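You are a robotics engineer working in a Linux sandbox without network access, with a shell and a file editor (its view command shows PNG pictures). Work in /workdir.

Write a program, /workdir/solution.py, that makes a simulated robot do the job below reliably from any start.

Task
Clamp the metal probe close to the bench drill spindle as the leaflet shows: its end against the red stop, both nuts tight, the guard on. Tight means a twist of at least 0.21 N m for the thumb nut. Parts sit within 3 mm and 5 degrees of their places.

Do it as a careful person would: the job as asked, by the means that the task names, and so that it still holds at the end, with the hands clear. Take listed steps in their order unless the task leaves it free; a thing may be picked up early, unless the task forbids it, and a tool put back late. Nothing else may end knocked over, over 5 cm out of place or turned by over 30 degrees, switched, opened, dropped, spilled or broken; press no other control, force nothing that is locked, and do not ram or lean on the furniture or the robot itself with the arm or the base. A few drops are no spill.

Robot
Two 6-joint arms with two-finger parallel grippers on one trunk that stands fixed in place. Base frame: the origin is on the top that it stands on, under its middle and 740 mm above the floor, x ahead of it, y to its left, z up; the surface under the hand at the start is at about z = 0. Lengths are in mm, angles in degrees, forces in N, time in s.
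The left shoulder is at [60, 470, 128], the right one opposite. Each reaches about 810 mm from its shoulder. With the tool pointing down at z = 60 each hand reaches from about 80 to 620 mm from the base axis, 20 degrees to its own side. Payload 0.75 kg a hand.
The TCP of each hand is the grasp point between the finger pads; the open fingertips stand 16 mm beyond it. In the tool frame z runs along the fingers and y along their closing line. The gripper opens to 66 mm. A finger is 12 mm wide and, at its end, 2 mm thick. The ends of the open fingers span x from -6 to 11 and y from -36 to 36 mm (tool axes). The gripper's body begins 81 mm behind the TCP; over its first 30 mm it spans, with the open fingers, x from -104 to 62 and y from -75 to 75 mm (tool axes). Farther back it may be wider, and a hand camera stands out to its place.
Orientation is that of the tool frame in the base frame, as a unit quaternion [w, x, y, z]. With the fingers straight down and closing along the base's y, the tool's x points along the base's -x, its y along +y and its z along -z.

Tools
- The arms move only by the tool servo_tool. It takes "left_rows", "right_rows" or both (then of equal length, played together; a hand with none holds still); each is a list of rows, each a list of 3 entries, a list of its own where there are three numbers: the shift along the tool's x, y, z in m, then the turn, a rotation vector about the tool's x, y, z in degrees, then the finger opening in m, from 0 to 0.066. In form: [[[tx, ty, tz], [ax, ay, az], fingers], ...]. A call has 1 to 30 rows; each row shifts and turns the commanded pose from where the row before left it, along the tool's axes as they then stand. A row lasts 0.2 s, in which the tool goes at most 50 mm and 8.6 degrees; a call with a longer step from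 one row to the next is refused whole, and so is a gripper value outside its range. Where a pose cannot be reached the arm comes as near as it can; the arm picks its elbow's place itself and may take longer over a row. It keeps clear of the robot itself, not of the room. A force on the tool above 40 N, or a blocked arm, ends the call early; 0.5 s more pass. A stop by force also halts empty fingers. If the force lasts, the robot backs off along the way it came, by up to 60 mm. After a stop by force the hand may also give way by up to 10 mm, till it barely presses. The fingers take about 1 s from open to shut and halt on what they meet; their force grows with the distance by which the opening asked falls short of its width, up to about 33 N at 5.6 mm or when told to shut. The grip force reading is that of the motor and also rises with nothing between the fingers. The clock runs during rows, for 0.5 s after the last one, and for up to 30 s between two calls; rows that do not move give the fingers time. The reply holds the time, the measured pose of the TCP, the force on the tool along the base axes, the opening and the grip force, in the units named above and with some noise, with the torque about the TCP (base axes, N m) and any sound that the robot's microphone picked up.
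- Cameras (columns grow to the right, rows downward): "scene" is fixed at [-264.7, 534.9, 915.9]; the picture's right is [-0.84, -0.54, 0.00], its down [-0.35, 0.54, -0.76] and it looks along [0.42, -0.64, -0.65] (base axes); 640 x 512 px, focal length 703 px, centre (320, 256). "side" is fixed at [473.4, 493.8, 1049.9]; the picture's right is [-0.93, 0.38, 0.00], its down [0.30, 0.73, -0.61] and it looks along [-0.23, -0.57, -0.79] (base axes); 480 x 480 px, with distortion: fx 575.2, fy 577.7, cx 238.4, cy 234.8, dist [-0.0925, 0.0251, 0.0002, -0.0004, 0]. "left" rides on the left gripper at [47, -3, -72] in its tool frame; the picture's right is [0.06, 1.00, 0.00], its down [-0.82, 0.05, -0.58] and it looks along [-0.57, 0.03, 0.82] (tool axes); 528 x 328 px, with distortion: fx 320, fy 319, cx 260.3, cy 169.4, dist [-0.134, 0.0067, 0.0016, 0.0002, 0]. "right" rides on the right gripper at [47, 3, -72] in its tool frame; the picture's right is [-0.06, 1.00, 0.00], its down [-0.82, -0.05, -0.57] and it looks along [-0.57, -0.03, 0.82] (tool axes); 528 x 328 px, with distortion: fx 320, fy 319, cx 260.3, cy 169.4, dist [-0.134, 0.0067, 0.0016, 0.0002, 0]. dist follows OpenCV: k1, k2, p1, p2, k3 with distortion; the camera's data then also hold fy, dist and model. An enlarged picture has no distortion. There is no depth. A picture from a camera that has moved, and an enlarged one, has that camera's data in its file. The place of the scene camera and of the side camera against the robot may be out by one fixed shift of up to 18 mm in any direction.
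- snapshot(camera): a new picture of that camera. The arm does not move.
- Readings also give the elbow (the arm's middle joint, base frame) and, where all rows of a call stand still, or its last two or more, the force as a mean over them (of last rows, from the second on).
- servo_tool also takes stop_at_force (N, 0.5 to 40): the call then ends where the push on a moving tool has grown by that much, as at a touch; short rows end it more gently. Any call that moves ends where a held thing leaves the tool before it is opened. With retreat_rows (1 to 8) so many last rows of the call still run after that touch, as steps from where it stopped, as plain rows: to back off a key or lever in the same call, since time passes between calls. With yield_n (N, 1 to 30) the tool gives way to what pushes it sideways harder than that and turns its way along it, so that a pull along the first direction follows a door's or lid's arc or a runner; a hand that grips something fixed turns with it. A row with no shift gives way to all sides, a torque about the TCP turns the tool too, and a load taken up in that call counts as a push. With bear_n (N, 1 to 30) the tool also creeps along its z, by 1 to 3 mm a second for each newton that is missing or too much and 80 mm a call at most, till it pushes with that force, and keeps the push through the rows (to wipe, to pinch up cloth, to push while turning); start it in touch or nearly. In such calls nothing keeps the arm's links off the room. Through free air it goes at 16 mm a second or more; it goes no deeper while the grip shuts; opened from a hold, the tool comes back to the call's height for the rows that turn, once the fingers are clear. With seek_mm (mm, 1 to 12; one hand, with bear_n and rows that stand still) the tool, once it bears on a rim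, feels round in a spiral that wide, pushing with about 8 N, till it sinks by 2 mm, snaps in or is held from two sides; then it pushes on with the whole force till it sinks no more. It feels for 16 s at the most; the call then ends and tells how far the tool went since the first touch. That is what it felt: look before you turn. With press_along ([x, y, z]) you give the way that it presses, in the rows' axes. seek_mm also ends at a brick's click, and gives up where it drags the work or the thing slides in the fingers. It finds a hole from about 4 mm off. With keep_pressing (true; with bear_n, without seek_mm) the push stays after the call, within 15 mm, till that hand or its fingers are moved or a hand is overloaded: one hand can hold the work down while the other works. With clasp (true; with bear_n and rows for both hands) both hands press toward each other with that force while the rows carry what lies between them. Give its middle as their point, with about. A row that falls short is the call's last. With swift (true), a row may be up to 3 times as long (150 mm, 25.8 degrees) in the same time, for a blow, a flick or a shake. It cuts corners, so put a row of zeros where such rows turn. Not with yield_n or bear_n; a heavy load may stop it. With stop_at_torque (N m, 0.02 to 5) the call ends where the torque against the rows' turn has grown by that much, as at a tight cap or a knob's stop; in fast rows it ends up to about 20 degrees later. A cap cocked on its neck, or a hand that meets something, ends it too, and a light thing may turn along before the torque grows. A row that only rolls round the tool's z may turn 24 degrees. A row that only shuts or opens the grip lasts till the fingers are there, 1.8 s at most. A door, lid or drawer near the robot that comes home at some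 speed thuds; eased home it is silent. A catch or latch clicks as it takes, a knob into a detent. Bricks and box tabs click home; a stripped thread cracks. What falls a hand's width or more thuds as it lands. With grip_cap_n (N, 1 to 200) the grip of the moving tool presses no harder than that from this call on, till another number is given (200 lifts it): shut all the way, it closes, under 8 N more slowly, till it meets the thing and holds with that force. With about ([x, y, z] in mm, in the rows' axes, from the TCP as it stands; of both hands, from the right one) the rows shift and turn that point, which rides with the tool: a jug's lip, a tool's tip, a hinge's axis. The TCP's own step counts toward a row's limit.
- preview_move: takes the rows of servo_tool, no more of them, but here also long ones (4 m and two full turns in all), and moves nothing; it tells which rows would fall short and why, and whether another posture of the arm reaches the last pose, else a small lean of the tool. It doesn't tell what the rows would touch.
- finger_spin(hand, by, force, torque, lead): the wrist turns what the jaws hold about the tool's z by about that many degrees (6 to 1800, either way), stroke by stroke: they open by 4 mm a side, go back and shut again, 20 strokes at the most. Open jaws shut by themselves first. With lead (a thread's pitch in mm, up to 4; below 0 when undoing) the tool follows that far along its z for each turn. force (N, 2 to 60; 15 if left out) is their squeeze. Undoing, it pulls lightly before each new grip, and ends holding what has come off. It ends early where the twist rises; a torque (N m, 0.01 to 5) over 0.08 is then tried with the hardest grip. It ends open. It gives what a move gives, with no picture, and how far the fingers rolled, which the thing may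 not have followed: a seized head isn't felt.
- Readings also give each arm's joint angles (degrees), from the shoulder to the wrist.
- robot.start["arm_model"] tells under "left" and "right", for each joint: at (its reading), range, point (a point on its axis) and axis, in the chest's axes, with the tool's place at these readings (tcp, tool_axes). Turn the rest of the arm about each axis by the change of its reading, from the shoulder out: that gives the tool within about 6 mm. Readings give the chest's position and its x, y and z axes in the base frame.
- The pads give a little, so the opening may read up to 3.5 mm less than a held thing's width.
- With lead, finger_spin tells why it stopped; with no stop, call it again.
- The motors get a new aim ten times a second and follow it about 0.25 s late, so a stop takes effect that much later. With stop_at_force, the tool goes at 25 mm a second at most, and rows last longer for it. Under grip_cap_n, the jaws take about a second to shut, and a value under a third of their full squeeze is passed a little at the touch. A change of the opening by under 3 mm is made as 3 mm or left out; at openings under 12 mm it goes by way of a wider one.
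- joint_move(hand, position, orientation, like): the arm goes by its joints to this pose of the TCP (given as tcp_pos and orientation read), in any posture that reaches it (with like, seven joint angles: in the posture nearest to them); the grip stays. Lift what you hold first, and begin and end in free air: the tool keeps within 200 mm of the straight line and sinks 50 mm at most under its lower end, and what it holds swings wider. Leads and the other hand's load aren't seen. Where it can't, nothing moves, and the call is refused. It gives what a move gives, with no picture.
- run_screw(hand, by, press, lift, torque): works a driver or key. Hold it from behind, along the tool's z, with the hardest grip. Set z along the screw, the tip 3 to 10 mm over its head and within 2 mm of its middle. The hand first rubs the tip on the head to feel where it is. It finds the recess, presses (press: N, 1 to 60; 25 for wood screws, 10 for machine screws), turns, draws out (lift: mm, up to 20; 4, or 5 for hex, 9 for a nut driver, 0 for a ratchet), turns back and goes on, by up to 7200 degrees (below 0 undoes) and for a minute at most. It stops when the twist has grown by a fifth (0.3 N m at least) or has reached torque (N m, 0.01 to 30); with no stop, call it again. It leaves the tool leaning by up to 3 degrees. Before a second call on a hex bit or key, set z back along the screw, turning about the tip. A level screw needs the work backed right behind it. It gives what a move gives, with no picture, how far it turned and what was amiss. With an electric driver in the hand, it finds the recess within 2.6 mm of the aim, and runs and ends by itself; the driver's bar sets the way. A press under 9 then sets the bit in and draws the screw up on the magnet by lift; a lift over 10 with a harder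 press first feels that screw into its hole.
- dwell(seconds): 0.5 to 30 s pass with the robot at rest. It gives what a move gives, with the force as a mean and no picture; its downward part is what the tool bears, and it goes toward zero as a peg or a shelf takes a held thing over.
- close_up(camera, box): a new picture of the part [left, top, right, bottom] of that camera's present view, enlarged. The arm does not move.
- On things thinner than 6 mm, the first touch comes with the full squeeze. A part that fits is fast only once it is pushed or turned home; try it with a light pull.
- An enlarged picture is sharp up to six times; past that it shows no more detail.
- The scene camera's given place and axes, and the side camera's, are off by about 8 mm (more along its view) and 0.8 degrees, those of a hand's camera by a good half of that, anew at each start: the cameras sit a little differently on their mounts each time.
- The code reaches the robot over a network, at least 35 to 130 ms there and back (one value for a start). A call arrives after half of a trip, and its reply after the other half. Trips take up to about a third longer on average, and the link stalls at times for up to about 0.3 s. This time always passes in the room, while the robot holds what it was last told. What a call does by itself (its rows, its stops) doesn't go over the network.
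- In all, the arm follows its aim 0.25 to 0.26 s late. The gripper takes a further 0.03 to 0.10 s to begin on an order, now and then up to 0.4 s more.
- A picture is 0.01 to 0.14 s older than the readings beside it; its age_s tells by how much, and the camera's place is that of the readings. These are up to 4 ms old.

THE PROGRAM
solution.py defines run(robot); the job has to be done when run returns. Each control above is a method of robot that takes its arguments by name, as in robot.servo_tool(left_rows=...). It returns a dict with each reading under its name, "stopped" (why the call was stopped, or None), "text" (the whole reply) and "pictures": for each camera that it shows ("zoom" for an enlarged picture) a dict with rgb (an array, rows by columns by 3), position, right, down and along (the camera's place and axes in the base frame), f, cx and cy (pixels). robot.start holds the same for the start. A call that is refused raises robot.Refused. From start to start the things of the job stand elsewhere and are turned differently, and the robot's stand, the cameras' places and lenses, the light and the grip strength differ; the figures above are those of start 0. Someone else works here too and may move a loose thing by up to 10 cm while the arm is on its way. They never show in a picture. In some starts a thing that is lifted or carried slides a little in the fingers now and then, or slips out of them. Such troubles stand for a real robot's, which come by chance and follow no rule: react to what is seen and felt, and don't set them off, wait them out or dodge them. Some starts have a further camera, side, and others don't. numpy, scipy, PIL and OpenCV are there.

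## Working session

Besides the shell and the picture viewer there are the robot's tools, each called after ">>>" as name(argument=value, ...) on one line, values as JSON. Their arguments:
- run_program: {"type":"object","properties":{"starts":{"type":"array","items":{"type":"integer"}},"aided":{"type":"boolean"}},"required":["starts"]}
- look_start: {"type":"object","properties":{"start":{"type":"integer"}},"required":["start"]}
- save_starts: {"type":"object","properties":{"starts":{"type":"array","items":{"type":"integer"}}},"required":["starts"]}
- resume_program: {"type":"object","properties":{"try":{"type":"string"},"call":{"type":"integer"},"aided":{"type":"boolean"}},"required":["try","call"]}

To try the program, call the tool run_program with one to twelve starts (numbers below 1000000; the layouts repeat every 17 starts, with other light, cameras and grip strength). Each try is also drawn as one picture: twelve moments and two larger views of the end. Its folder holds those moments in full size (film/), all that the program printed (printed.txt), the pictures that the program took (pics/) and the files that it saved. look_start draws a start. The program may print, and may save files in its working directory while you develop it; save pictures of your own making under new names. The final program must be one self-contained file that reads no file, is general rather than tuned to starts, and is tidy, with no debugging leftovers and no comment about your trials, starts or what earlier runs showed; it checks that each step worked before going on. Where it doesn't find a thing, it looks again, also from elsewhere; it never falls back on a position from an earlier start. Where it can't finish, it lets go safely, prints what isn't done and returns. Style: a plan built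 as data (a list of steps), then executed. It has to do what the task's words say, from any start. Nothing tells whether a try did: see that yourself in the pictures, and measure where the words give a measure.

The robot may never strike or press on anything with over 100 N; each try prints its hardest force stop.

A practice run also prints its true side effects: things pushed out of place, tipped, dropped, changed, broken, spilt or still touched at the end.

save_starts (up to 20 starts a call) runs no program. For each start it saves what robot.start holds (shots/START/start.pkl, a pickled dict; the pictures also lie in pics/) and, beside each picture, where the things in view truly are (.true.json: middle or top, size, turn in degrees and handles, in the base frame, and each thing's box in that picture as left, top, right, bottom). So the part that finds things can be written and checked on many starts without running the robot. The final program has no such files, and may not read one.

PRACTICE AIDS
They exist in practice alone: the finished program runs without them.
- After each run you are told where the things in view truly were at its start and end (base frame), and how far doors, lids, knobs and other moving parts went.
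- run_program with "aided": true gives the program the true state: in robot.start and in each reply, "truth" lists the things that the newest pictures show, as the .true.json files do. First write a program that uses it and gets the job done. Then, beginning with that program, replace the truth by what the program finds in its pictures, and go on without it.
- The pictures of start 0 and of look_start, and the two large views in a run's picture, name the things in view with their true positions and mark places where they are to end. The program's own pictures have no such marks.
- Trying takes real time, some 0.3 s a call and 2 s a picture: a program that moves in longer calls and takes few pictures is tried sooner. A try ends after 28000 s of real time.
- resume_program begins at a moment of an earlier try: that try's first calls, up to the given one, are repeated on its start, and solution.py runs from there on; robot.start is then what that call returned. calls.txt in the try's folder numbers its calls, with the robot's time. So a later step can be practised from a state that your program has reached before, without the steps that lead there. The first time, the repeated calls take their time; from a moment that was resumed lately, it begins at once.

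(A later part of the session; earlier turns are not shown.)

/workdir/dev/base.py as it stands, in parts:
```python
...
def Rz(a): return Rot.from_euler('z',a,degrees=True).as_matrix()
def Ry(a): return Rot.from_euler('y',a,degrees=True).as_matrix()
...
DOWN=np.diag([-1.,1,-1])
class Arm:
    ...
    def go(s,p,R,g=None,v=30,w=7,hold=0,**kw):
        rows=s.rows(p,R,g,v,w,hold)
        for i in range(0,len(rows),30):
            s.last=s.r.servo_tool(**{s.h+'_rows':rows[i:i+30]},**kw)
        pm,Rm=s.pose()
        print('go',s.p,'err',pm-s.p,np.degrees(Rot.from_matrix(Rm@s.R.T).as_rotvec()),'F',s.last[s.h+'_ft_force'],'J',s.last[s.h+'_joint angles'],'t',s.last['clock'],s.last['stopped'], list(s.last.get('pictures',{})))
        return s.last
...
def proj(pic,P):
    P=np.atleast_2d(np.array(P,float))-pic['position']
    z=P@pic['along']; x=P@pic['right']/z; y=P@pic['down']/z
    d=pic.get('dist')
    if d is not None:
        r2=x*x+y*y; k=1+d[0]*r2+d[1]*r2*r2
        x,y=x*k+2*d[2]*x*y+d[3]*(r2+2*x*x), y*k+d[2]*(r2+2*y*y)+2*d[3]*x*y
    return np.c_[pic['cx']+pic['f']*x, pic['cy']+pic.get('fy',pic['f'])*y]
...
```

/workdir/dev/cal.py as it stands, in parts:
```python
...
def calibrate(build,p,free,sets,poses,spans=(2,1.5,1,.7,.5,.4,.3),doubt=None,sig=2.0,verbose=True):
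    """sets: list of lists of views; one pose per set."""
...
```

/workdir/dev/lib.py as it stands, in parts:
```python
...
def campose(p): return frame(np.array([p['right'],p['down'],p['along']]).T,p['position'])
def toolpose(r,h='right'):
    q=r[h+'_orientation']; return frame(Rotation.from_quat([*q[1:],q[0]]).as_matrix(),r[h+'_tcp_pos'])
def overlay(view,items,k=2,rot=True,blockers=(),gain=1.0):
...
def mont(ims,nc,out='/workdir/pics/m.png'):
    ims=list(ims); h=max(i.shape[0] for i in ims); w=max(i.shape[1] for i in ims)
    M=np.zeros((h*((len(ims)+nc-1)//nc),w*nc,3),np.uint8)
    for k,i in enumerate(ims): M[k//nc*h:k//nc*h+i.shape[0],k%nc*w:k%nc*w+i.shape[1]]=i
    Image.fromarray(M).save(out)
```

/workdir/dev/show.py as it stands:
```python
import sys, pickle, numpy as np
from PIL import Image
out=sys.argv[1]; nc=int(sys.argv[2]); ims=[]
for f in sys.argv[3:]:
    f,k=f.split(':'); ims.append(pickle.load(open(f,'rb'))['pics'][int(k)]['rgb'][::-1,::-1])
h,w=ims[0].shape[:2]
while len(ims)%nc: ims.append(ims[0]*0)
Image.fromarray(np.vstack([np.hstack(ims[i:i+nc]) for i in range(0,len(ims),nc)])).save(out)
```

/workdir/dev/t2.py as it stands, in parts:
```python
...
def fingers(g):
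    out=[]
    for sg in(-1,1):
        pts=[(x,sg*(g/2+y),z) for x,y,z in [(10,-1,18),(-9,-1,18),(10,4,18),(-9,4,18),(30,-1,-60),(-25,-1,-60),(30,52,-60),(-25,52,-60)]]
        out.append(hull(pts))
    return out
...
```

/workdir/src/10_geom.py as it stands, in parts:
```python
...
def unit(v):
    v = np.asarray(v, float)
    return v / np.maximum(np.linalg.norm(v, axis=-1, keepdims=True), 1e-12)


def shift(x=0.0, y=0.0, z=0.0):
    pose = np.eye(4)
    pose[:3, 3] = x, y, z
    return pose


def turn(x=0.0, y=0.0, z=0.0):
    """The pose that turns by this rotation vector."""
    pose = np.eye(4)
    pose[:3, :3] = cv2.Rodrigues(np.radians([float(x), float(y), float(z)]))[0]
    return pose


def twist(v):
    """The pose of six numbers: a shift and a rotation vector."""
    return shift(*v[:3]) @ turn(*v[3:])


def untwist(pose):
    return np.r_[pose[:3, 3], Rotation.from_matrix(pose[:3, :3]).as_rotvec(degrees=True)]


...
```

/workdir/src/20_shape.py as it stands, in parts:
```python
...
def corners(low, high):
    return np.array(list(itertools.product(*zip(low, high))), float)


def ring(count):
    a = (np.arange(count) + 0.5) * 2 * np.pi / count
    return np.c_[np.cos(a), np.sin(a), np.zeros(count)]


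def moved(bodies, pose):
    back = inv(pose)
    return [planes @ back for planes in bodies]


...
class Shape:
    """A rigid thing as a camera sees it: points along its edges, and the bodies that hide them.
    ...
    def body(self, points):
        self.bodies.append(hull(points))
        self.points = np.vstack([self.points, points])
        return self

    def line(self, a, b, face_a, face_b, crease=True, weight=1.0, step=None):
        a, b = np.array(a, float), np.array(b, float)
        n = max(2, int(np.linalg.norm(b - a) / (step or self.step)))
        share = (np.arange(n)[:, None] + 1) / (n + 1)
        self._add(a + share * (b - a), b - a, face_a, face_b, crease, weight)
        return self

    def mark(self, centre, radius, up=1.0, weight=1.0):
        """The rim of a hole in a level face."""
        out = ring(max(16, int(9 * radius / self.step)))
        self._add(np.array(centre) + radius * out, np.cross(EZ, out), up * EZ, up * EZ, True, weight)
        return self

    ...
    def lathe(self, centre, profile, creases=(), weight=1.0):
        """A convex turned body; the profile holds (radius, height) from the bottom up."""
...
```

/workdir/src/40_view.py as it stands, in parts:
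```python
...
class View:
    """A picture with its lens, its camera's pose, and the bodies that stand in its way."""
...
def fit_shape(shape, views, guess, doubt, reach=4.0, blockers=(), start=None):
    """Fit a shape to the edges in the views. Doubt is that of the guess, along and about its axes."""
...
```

View /workdir/pics/m.png

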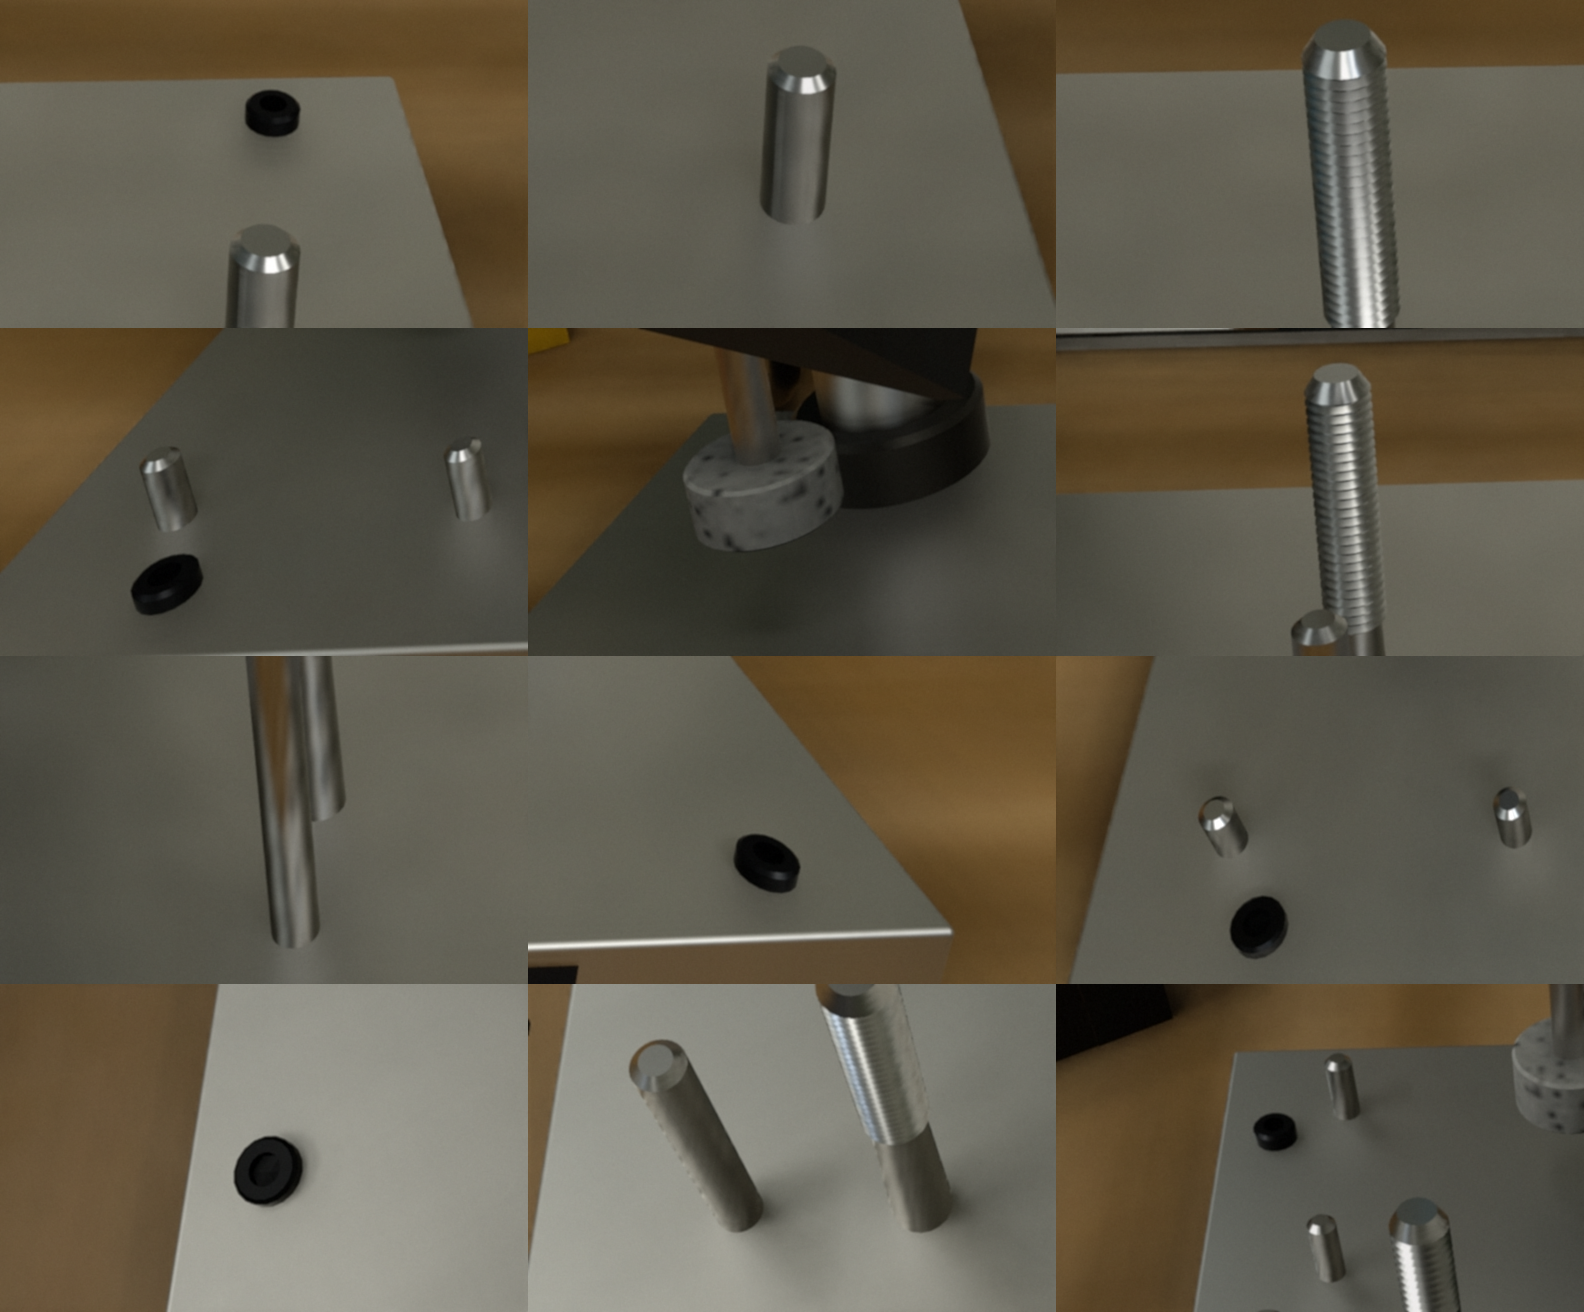

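```bash
cd /workdir; cat > dev/t6.py <<'E'
__name__='x'
exec(open('/workdir/dev/t2.py').read()); exec(open('/workdir/dev/cal.py').read())
def plate(p):
    globals().update(p)
    s=Shape(1.0)
    for sgn in(-1,1):
        for (a,b,n) in [((sgn*W,-L),(sgn*W,L),EX*sgn),((-W,sgn*L),(W,sgn*L),EY*sgn)]:
            a=np.array([*a,0.]);b=np.array([*b,0.])
            s.line(a-n*ch,b-n*ch,EZ,EZ+n,False,step=2)
            s.line(a-EZ*ch,b-EZ*ch,n,EZ+n,True,step=2)
    s.body(corners((-W,-L,-H),(W,L,-0.01)))
    def pin(x,y,r,h,c=1.0,d=1.0): s.lathe((x,y),[(r,0),(r,h-d),(r-c,h)],creases=(1,2))
    for y in (sy1,sy2): pin(sx,y,srad,sh,sc,sd); pin(px,y,prad,ph,pc,pd)
    pin(ex,ey,erad,eh); pin(gx,gy1,grad,gh); pin(gx,gy2,grad,gh)
    for c in [(ax,ay),(bx,by),(cx,cy)]: s.lathe(c,[(sr,0),(sr,shh-.5),(sr-.5,shh)])
    s.lathe((colx,coly),[(colr,0),(colr,colh-1),(colr-1,colh)])
    s.lathe((stx,sty),[(str_,st0),(str_,st1)])
    for (x,y,r,z0,z1) in [(3,97,4,25,70),(3,97,27,60,200),(3,97,33,100,150),(48,97,12,10,190)]:
        s.body(np.vstack([[x,y,z]+r*ring(12) for z in (z0,z1)]))
    return s
D=[pickle.load(open(f'/workdir/runs/006_start0/v{k:02d}.pkl','rb')) for k in range(6)]
sets=[[View(p,campose(p),moved(fingers(66),toolpose(d['read']))) for p in d['pics']] for d in D]
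p,poses=pickle.load(open('/workdir/dev/pp2.pkl','rb'))
poses=[poses[i] for i in (0,3,4,7,8,10)]
p.update(sr=3.8,shh=2.5,srad=3.9,prad=3,grad=2.5,sc=1.3,sd=2.2,pc=1.1,pd=1.5,sh=62,eh=20.5,gh=11.5,ph=44,stx=3,sty=97,str_=10,st0=19,st1=29,ch=.4)
S=plate(p)
poses=[fit_shape(S,vs,T,[20,20,20,4,4,4],3).pose for vs,T in zip(sets,poses)]
free=[k for k in p if k not in('L','H','ch')]
p,poses=calibrate(plate,p,free,sets,poses,spans=(1.5,1.5,1,1,.7,.5,.4,.3,.2,.2))
for T in poses: print(untwist(T))
pickle.dump((p,poses),open('/workdir/dev/pp3.pkl','wb'))
S=plate(p)
mont([overlay(sets[i][j],[(S,poses[i])],1) for i,j in [(3,1),(3,2),(3,3),(4,1),(4,2),(4,3),(4,4),(4,8),(5,1),(2,1),(2,4),(2,5)]],3)
E
time python3 dev/t6.py
```

```text
span 1.5 rms mm 0.433 score 0.677
span 1.5 rms mm 0.408 score 0.687
span 1 rms mm 0.332 score 0.641
span 1 rms mm 0.329 score 0.642
span 0.7 rms mm 0.299 score 0.615
span 0.5 rms mm 0.294 score 0.598
span 0.4 rms mm 0.293 score 0.587
span 0.3 rms mm 0.294 score 0.568
span 0.2 rms mm 0.297 score 0.537
span 0.2 rms mm 0.294 score 0.540
W=65.88(0.02) sx=-16.31(0.04) sy1=18.31(0.05) sy2=-69.14(0.04) sh=63.05(0.06) px=-39.69(0.04) ph=44.84(0.06) ex=2.99(0.04) ey=-111.18(0.04) eh=22.17(0.07) gx=-41.72(0.04) gy1=75.24(0.05) gy2=119.95(0.06) gh=12.23(0.06) ax=54.85(0.06) ay=-119.90(0.05) bx=-54.90(0.04) by=-119.92(0.05) cx=-54.92(0.05) cy=112.84(0.06) sr=3.89(0.02) shh=3.03(0.07) colx=47.69(0.05) coly=97.67(0.09) colr=16.12(0.05) colh=11.98(0.21) srad=3.81(0.01) prad=3.03(0.01) erad=4.03(0.02) grad=2.53(0.02) sc=1.17(0.03) sd=2.35(0.07) pc=1.22(0.03) pd=1.35(0.06) stx=2.94(0.06) sty=97.52(0.07) str_=10.13(0.04) st0=19.49(0.09) st1=28.76(0.11)
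[ 321.02 -204.5    17.91    1.5     0.53   -0.81]
[ 322.86 -203.41   17.63    1.62    0.56   -0.57]
[ 327.82 -206.68   23.09    1.89    0.32   -1.48]
[ 320.03 -211.24   17.17    1.26    0.77   -1.36]
[ 316.76 -216.95   10.71    0.54    1.14   -1.18]
[ 317.73 -210.34   14.47    1.19    0.8    -1.  ]
real	1m52.482s
user	2m12.962s
sys	0m0.376s
```

View /workdir/pics/m.png

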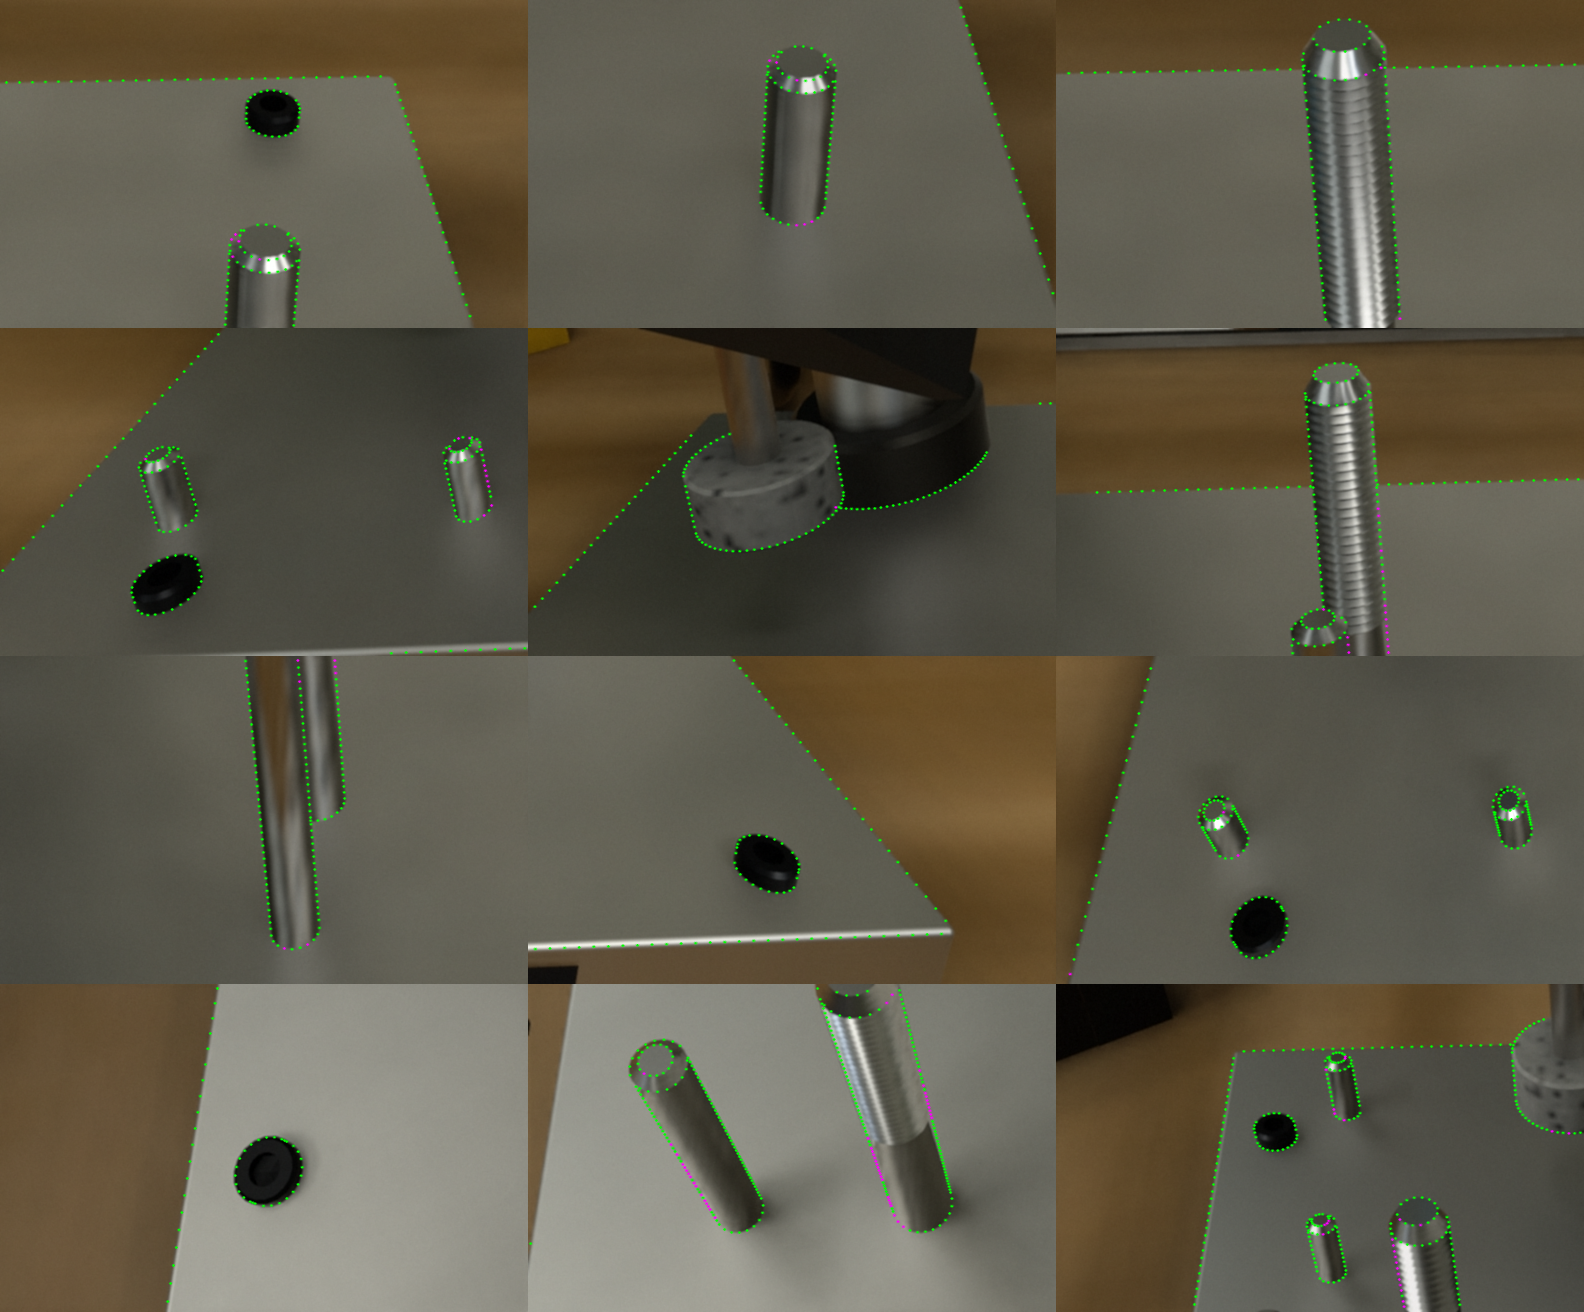

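```bash
cd /workdir; cat > dev/e5.py <<'E'
def shot(robot,a,name,h):
    r=robot.snapshot(camera='right'); pics=[dict(r['pictures']['right'])]
    u,v=264,85
    pics.append(dict(robot.close_up(camera='right',box=[int(u-h*1.61),int(max(0,v-h)),int(u+h*1.61),int(v+h)])['pictures']['zoom']))
    pickle.dump(dict(pics=pics,read={k:v for k,v in a.last.items() if k not in('pictures','text')},cmd=(a.p,a.R)),open(name+'.pkl','wb'))
def run(robot):
    a=Arm(robot)
    def over(name,P,d,R,h,off=(-8,18,4)):
        P=np.array(P,float)+off
        cam=np.array([47,3,-72.]); al=np.array([-.57,-.03,.82]); dn=np.array([-.82,-.05,-.57])
        p=P-R@(cam+al*d-dn*d*.26)
        a.go([p[0],p[1],max(p[2],a.p[2])],R); a.go(p,R,hold=2); robot.dwell(seconds=2); shot(robot,a,name,h)
    over('nut0',[412,-483,10],150,DOWN,60)
    over('nut1',[412,-483,10],170,Ry(-45)@DOWN,60)
    a.go([300,-400,150],DOWN)
    over('collar0',[235,-481,5],140,DOWN,50)
    over('strap0',[225,-424,5],160,Rz(60)@DOWN,75)
    over('strap1',[225,-424,5],170,Rz(-10)@Ry(5)@DOWN,85)
    a.go([200,-350,170],Rz(50)@DOWN)
    over('rest0',[194,-215,14],230,Rz(60)@Ry(-15)@DOWN,85)
    over('rest1',[194,-215,14],300,Rz(0)@Ry(10)@DOWN,85)
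    a.go([190,-200,170],Rz(50)@DOWN)
    over('cradle0',[206,-47,12],170,Rz(100)@Ry(-35)@DOWN,75)
    over('cradle1',[206,-47,12],190,Rz(30)@Ry(5)@DOWN,85)
    over('stop0',[287,-2,18],180,Rz(40)@Ry(-30)@DOWN,60)
    over('stop1',[287,-2,18],170,Rz(30)@DOWN,60)
    over('guard0',[438,17,29],260,Rz(20)@Ry(-35)@DOWN,70)
    a.go([230,-60,150],Rz(0)@DOWN)
    a.go([180,-200,150],Rz(0)@DOWN,28)
    # the gripper, seen from outside
    for k,(R,g) in enumerate([(Rz(-33)@DOWN,66),(Rz(-33)@DOWN,20),(Rz(57)@DOWN,20)]):
        a.go([200,-200,150],R,g,hold=5); out=[]
        for cam in('scene','side'):
            u,v=proj(robot.start['pictures'][cam],[200,-210,230])[0]
            out.append(dict(robot.close_up(camera=cam,box=[int(u-100),int(v-90),int(u+100),int(v+90)])['pictures']['zoom']))
        pickle.dump(dict(pics=out,read={k:v for k,v in a.last.items() if k not in('pictures','text')}),open(f'hand{k}.pkl','wb'))
E
cat dev/base.py dev/e5.py > solution.py
```

```text
(no output)
```

>>> run_program(starts=[0])

```text
start 0: the program ran to its end; ended at 93 s after 74 calls; force stops 0; side effects: none; picture: runs/007_start0/film.png
truly, at the start (base frame, mm): probe cradle middle [244.0, 88.0, 12.0], turned -85.0 degrees; strap clamp middle [144.0, -351.0, 5.0], turned -117.0 degrees; clamp collar middle [228.0, -373.0, 5.0], turned 74.0 degrees; probe cradle middle [206.0, -47.0, 12.0], turned -58.0 degrees; strap clamp middle [225.0, -424.0, 5.0], turned -101.0 degrees; clamp collar middle [235.0, -481.0, 5.0], turned 109.0 degrees; end stop middle [287.0, -2.0, 18.0], turned 83.0 degrees; spark guard middle [438.0, 17.0, 29.0], turned -50.0 degrees; short metal probe middle [194.0, -215.0, 26.0], turned -83.0 degrees; thumb nut middle [374.0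, -401.0, 10.0], turned 70.0 degrees; thumb nut middle [412.0, -483.0, 10.0], turned 56.0 degrees; cylinder barrel middle [430.0, 485.0, 35.0], turned -90.0 degrees; rear head middle [237.0, 479.0, 12.0], turned -85.0 degrees; return spring middle [245.0, 560.0, 20.0], turned -90.0 degrees; knurled bolt middle [401.0, 257.0, 67.0], turned 90.0 degrees; piston middle [420.0, 565.0, 56.0], turned -90.0 degrees
truly, at the end (base frame, mm): probe cradle middle [244.0, 88.0, 12.0], turned -85.0 degrees; strap clamp middle [144.0, -351.0, 5.0], turned -117.0 degrees; clamp collar middle [228.0, -373.0, 5.0], turned 74.0 degrees; probe cradle middle [206.0, -47.0, 12.0], turned -58.0 degrees; strap clamp middle [225.0, -424.0, 5.0], turned -101.0 degrees; clamp collar middle [235.0, -481.0, 5.0], turned 109.0 degrees; end stop middle [287.0, -2.0, 18.0], turned 83.0 degrees; spark guard middle [438.0, 17.0, 29.0], turned -50.0 degrees; short metal probe middle [194.0, -215.0, 26.0], turned -83.0 degrees; thumb nut middle [374.0, -401.0, 10.0], turned 70.0 degrees; thumb nut middle [412.0, -483.0, 10.0], turned 56.0 degrees; small probe rest middle [194.0, -215.0, 14.0], turned -83.0 degrees; cylinder barrel middle [430.0, 485.0, 35.0], turned -90.0 degrees; rear head middle [237.0, 479.0, 12.0], turned -85.0 degrees; return spring middle [245.0, 560.0, 20.0], turned -90.0 degrees; knurled bolt middle [401.0, 257.0, 67.0], turned 90.0 degrees
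81 -194.9   243.57] err [ 0.39 -3.2   2.73] [-0.44 -0.24  0.27] F [-3.9, -5.1, -4.2] J [63.1, -9.9, 0.0, 98.1, 8.6, 96.6, 63.4] t 44.7 None []
go [ 190. -200.  170.] err [ 1.5 -0.3  3.1] [-0.77  0.02 -0.46] F [2.9, 5.4, 2.6] J [64.1, -9.6, 0.0, 111.2, -0.3, 79.1, 14.6] t 49.7 None []
go [209.27 -92.3  170.  ] err [-0.97 -2.8   2.4 ] [-0.8  -0.11  0.37] F [-2.6, -3.8, 1.5] J [57.6, -5.8, 0.0, 114.3, 30.2, 49.2, -58.2] t 52.1 None []
go [209.27 -92.3   84.02] err [ 0.63 -0.4   5.88] [-0.03 -0.09  0.27] F [1.8, 0.8, 5.2] J [57.3, 1.8, 0.0, 123.2, 41.9, 35.4, -73.6] t 53.7 None []
go [188.4  -34.28 129.34] err [ 1.5  -4.02  1.66] [-0.78 -0.46  0.34] F [-2.0, -10.1, -1.4] J [72.0, 22.6, 0.0, 77.4, 2.7, 84.4, 41.3] t 59.4 None []
go [188.4  -34.28 129.34] err [ 1.6  -3.62  1.76] [-0.78 -0.46  0.34] F [-3.2, -9.9, -2.0] J [72.0, 22.7, 0.0, 77.2, 2.7, 84.5, 41.3] t 60.6 None []
go [228.36 -26.41 129.34] err [ 0.04 -1.69 -5.34] [-1.51  0.37 -0.27] F [2.8, 11.5, -1.4] J [76.4, 11.0, 0.0, 100.9, -23.9, 47.5, 49.4] t 65.1 None []
go [228.36 -26.41 101.96] err [ 1.04 -0.79  6.14] [-0.07 -0.26 -0.07] F [0.2, 0.8, 4.2] J [76.3, 11.7, 0.0, 103.7, -26.2, 42.9, 52.2] t 66.3 None []
go [267.23   9.08 114.59] err [ 1.17 -3.48  1.51] [-0.83 -0.46  0.13] F [-5.0, -11.6, -2.2] J [66.6, 35.3, 0.0, 59.0, -0.6, 86.3, 36.5] t 70.6 None []
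go [267.23   9.08 114.59] err [ 0.97 -2.78  1.71] [-0.74 -0.32  0.13] F [-5.1, -13.8, -2.4] J [66.6, 35.5, 0.0, 58.7, -0.5, 86.4, 36.5] t 71.8 None []
go [297.41 -11.75 153.98] err [ 1.29 -1.05 -8.68] [-1.43  0.75 -0.24] F [4.1, 11.6, -1.3] J [72.5, 19.1, 0.0, 86.5, -32.3, 57.7, 66.0] t 76.3 None []
go [297.41 -11.75 153.98] err [ 1.39 -1.15 -8.68] [-1.42  0.49 -0.12] F [3.7, 12.5, -1.0] J [72.6, 19.0, 0.0, 86.7, -32.7, 57.5, 66.2] t 77.5 None []
go [230. -60. 150.] err [ 1.  -1.7 -8.3] [-1.83  0.    0.57] F [0.8, 0.5, -5.2] J [67.6, 18.8, 0.0, 81.1, -0.7, 81.8, 67.0] t 82.0 None []
go [ 180. -200.  150.] err [ 1.5 -0.4  1.8] [-1.03  0.11  0.11] F [2.0, 7.2, 1.1] J [66.0, -9.2, 0.0, 115.1, -0.3, 75.1, 65.9] t 83.6 None []
go [ 200. -200.  150.] err [-1.5 -4.2  3.2] [-0.43 -0.23  0.48] F [-2.1, -5.3, -2.0] J [62.7, -9.0, 0.0, 114.6, -0.3, 74.7, 95.3] t 86.2 None []
go [ 200. -200.  150.] err [-0.2 -3.2  3.7] [-0.47  0.02  0.37] F [-2.6, -3.8, -1.5] J [62.5, -8.7, 0.0, 114.2, -0.2, 74.9, 95.1] t 88.7 None []
go [ 200. -200.  150.] err [ 0.8 -2.8  3.3] [-0.41  0.04 -0.13] F [-1.3, -3.2, -1.1] J [62.4, -8.6, 0.0, 114.1, -0.2, 74.8, 5.5] t 93.1 None []
```

```bash
cd /workdir/runs/007_start0; python3 ../../dev/show.py ../../pics/m.png 3 {nut0,nut1,collar0,strap0,strap1,rest0,rest1,cradle0,cradle1,stop0,stop1,guard0}.pkl:1; python3 - <<'E'
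exec(open('/workdir/dev/lib.py').read())
ims=[]
for j in (0,1):
  for k in range(3): ims.append(np.uint8(255*(pickle.load(open(f'hand{k}.pkl','rb'))['pics'][j]['rgb']/255)**.6))
mont(ims,3,'/workdir/pics/m2.png')
E
```

```text
(no output)
```

View /workdir/pics/m.png

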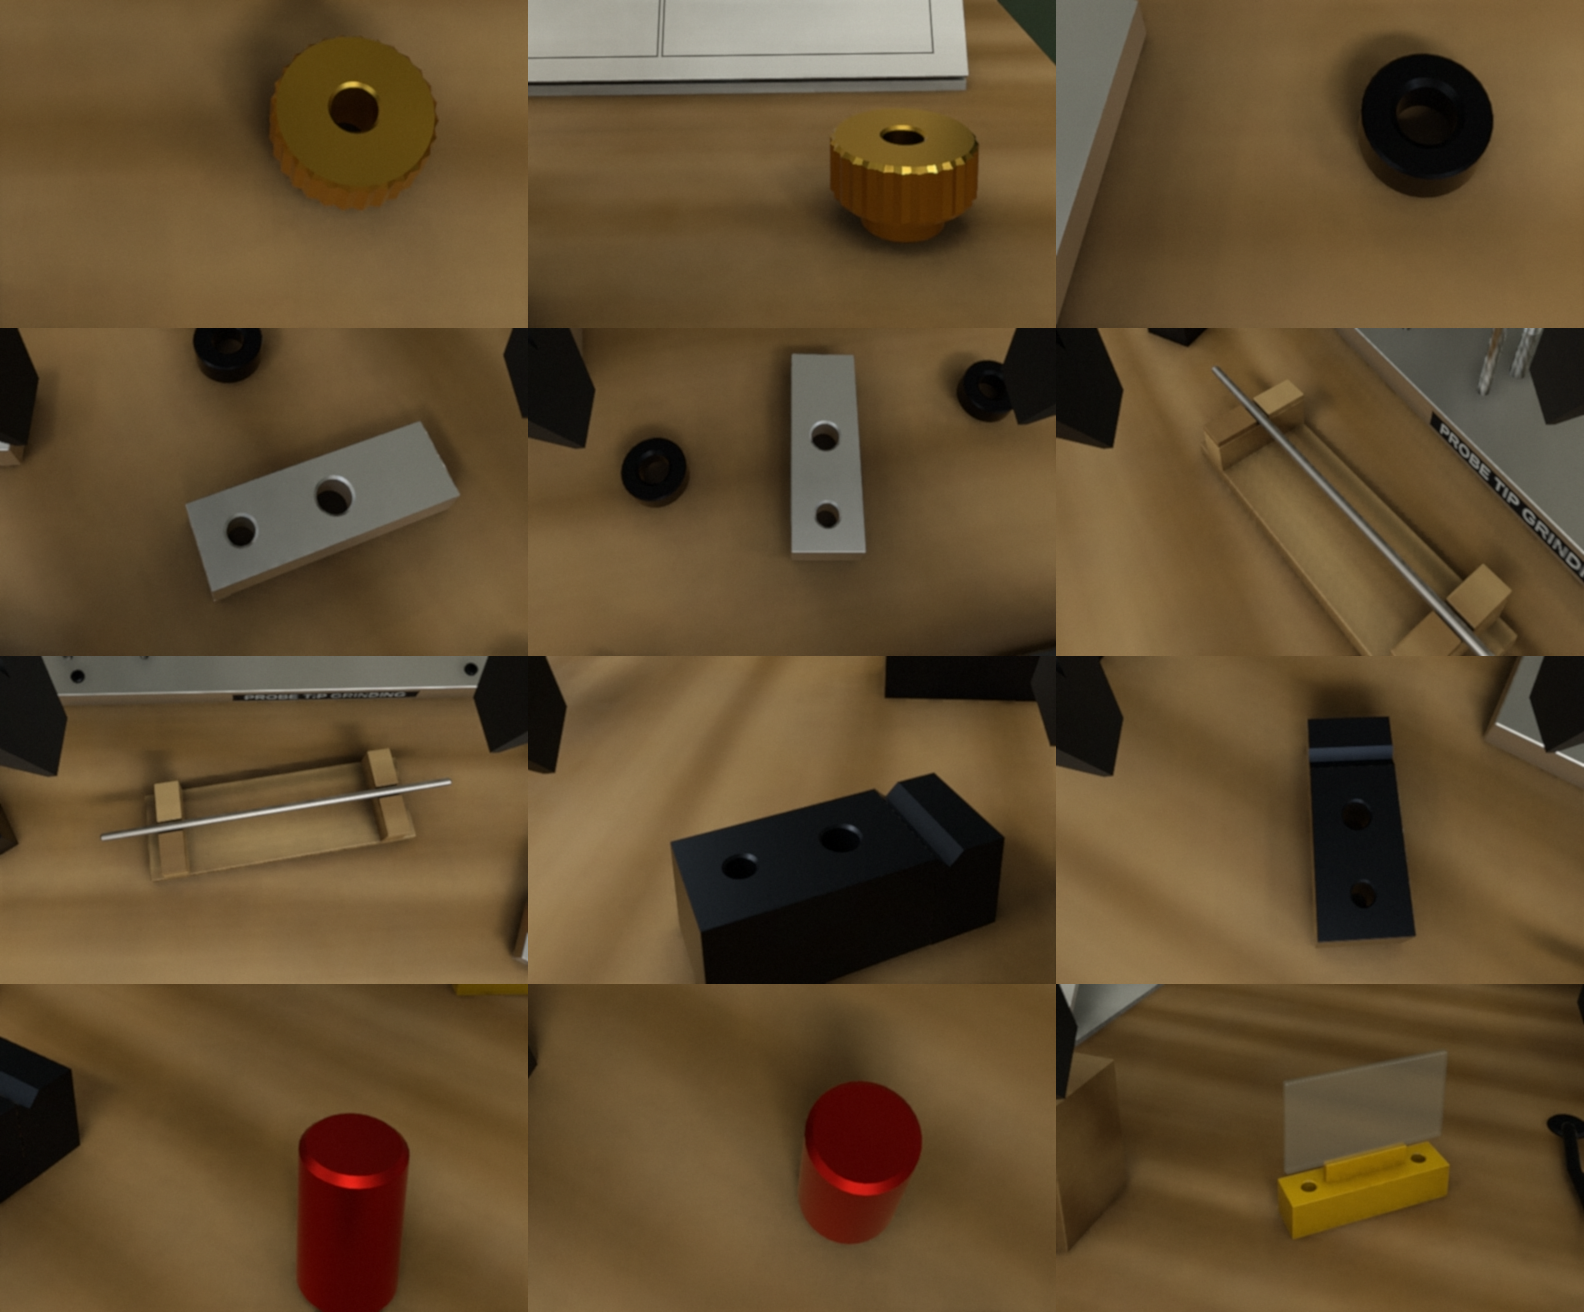

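View /workdir/pics/m2.png

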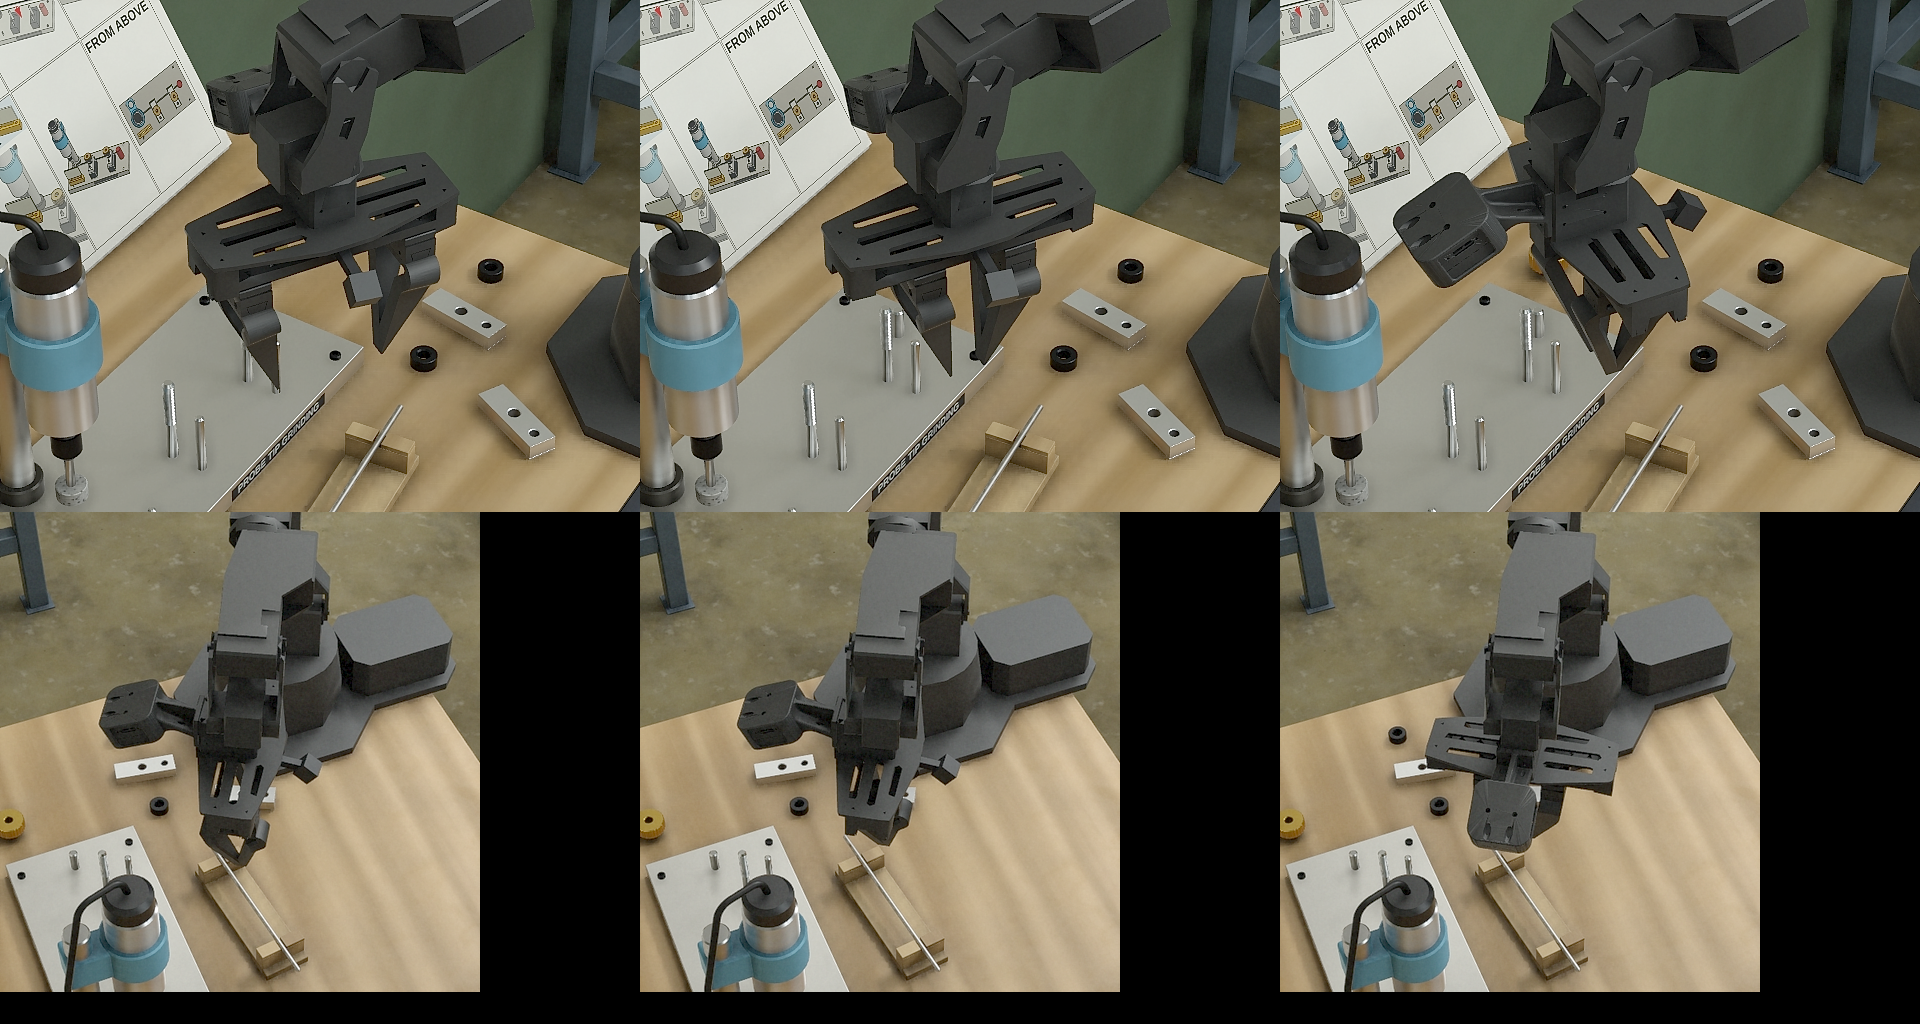

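```bash
cd /workdir; cat > dev/t7.py <<'E'
__name__='x'
exec(open('/workdir/dev/t2.py').read()); exec(open('/workdir/dev/cal.py').read())
MOUNT=twist([47.5,2.7,-71.5,-26.85,-28.55,90.2])
def load(n):
    if os.path.exists(f'/workdir/runs/007_start0/{n}.pkl'): pics=pickle.load(open(f'/workdir/runs/007_start0/{n}.pkl','rb'))['pics']
    else: pics=[pickle.load(open(f'/workdir/runs/004_start0/{n}{s}.pkl','rb')) for s in('','_0')]
    return [View(p,campose(p),moved(fingers(66),campose(p)@inv(MOUNT))) for p in pics]
def cradle(p):
    globals().update(p); s=Shape(1.0)
    prof=[(x0,0),(x1,0),(x1,h),(gx+gw,h),(gx,h-gd),(gx-gw,h),(x0,h)]
    ns=[unit([b[1]-a[1],0,a[0]-b[0]]) for a,b in zip(prof,prof[1:]+prof[:1])]
    for k,(a,b) in enumerate(zip(prof,prof[1:]+prof[:1])):
        for sg in(-1,1): s.line((a[0],sg*w,a[1]),(b[0],sg*w,b[1]),ns[k],sg*EY)
        s.line((a[0],-w,a[1]),(a[0],w,a[1]),ns[k],ns[k-1])
    s.mark((0,0,h),r1).mark((-hx,0,h),r2)
    return s.body(corners((x0,-w,0),(gx-gw,w,h))).body(corners((x0,-w,0),(x1,w,h-gd)))
def strap(p):
    globals().update(p); s=Shape(1.0)
    s.box((x0,-w,0),(x1,w,h)); return s.mark((0,0,h),r1).mark((-hx,0,h),r2)
def collar(p):
    globals().update(p); s=Shape(.6)
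    return s.lathe((0,0),[(r-c,0),(r,c),(r,h-c),(r-c,h)],creases=(2,3)).mark((0,0,h),r1)
def nut(p):
    globals().update(p); s=Shape(.8)
    return s.lathe((0,0),[(rb,0),(rb,z0)]).lathe((0,0),[(r-c,z0),(r,z0+c),(r,h-c),(r-c,h)],creases=(3,)).mark((0,0,h),r1)
def stop(p):
    globals().update(p); s=Shape(.8)
    return s.lathe((0,0),[(r,0),(r,h-c),(r-c,h)],creases=(1,2))
def guard(p):
    globals().update(p); s=Shape(1.)
    s.box((-w,-l,0),(w,l,h)).box((-rw,-rl,h),(rw,rl,rh))
    for y in(-hy,hy): s.mark((0,y,h),r1)
    n=len(s.bodies); s.box((-t,-pl,z0),(t,pl,z1),crease=False); del s.bodies[n:]
    return s
J={'cradle':(cradle,dict(x0=-35,x1=33,h=24,w=14,gx=19,gw=5,gd=5,r1=4.7,r2=3.8,hx=23),'x0 x1 h gx gw gd r1 r2 hx',['cradle','cradle2','cradle0','cradle1'],(206,-47,0,32)),
'strap':(strap,dict(x0=-33,x1=27,h=10,w=10,r1=4.7,r2=3.8,hx=23),'x0 x1 h r1 r2 hx',['strap','strap2','strap0','strap1'],(227,-424,1,-11)),
'collar':(collar,dict(r=9.5,h=9,c=.6,r1=5),'h c r1',['collar','collar0'],(235,-481,0,0)),
'nut':(nut,dict(r=14.8,h=19,c=.8,r1=4.6,rb=9,z0=7),'r c r1 rb z0',['nut0','nut1'],(412,-483,0,0)),
'stop':(stop,dict(r=11,h=36,c=1.5),'h c',['stop','stop0','stop1'],(287,-2,0,0)),
'guard':(guard,dict(w=8,l=31,h=12,rw=3,rl=16,rh=18,hy=22,r1=3,t=1,pl=31,z0=18,z1=58),'w h rw rl rh hy r1 t pl z0 z1',['guard','guard0'],(438,17,0,40))}
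ims=[]
for k in sys.argv[1:]:
    b,p,free,names,(X,Y,Z,yaw)=J[k]; sets=[load(n) for n in names]; S=b(p); poses=[]
    for vs in sets:
        best=None
        for dx,dy in itertools.product((-18,-9,0),(0,9,18,27)):
            f=fit_shape(S,vs[:1],shift(X+dx,Y+dy,Z+3)@turn(z=yaw),[20,20,10,2,2,4],5)
            if best is None or f.support>best.support: best=f
        poses.append(fit_shape(S,vs,best.pose,[20,20,10,2,2,4],1.5).pose)
    print(k); p,poses=calibrate(b,p,free.split(),sets,poses,spans=(1.5,1,.7,.5,.3,.2,.2),verbose=False,doubt=[20,20,10,1.5,1.5,4])
    for T in poses: print('   ',untwist(T))
    S=b(p); ims+=[overlay(vs[1],[(S,T)],1,gain=1.5) for vs,T in list(zip(sets,poses))[-3:]]
mont(ims,3)
E
time python3 dev/t7.py cradle strap collar nut stop guard
```

```text
cradle
x0=-34.76(0.08) x1=33.48(0.10) h=23.56(0.12) gx=19.57(0.07) gw=3.42(0.03) gd=3.48(0.10) r1=4.38(0.09) r2=3.59(0.03) hx=23.13(0.07)
    [202.26 -44.88   5.27   1.34   0.16  30.07]
    [203.57 -47.48   5.16   1.26   0.49  29.9 ]
    [211.09 -52.51   5.53   0.63   0.56  29.28]
    [201.66 -45.48   1.45   0.61  -2.92  30.44]
strap
x0=-32.67(0.09) x1=27.68(0.13) h=9.31(0.28) r1=4.09(0.09) r2=3.23(0.03) hx=22.75(0.08)
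    [ 226.14 -420.07    9.99   -0.72    0.46  -12.93]
    [ 225.8  -422.56   10.29    1.21    0.87  -12.88]
    [ 224.35 -421.67    9.33    1.27    0.22  -12.83]
    [ 225.83 -419.      4.03    4.53   -4.97  -12.04]
collar
h=8.33(0.18) c=-0.06(0.03) r1=5.60(0.04)
    [ 234.86 -477.45    4.93    1.81    1.98    0.07]
    [ 233.72 -477.74    3.66    2.94    2.42    0.07]
nut
r=15.36(0.17) c=0.73(0.07) r1=4.17(0.07) rb=9.21(0.27) z0=7.40(0.15)
    [ 412.14 -481.07    0.84    1.57   -0.72    0.01]
    [ 409.92 -486.45    2.56    0.45   -5.84    0.06]
stop
h=36.59(0.30) c=1.58(0.03)
    [281.37  -0.21   3.78   1.15   0.19  -0.  ]
    [281.03  -5.94  -1.79   1.31   0.65  -0.  ]
    [281.1   -0.71   2.53   1.32   0.53  -0.  ]
guard
w=7.98(0.05) h=13.57(0.14) rw=3.43(0.08) rl=15.65(0.12) rh=18.90(0.20) hy=22.09(0.08) r1=2.62(0.05) t=1.31(0.15) pl=30.42(0.08) z0=21.41(0.26) z1=57.80(0.40)
    [430.01  18.59   4.21   1.49  -0.46  39.23]
    [428.8   14.33  -2.71   1.34  -0.46  38.93]
real	0m13.424s
user	0m13.088s
sys	0m0.300s
```

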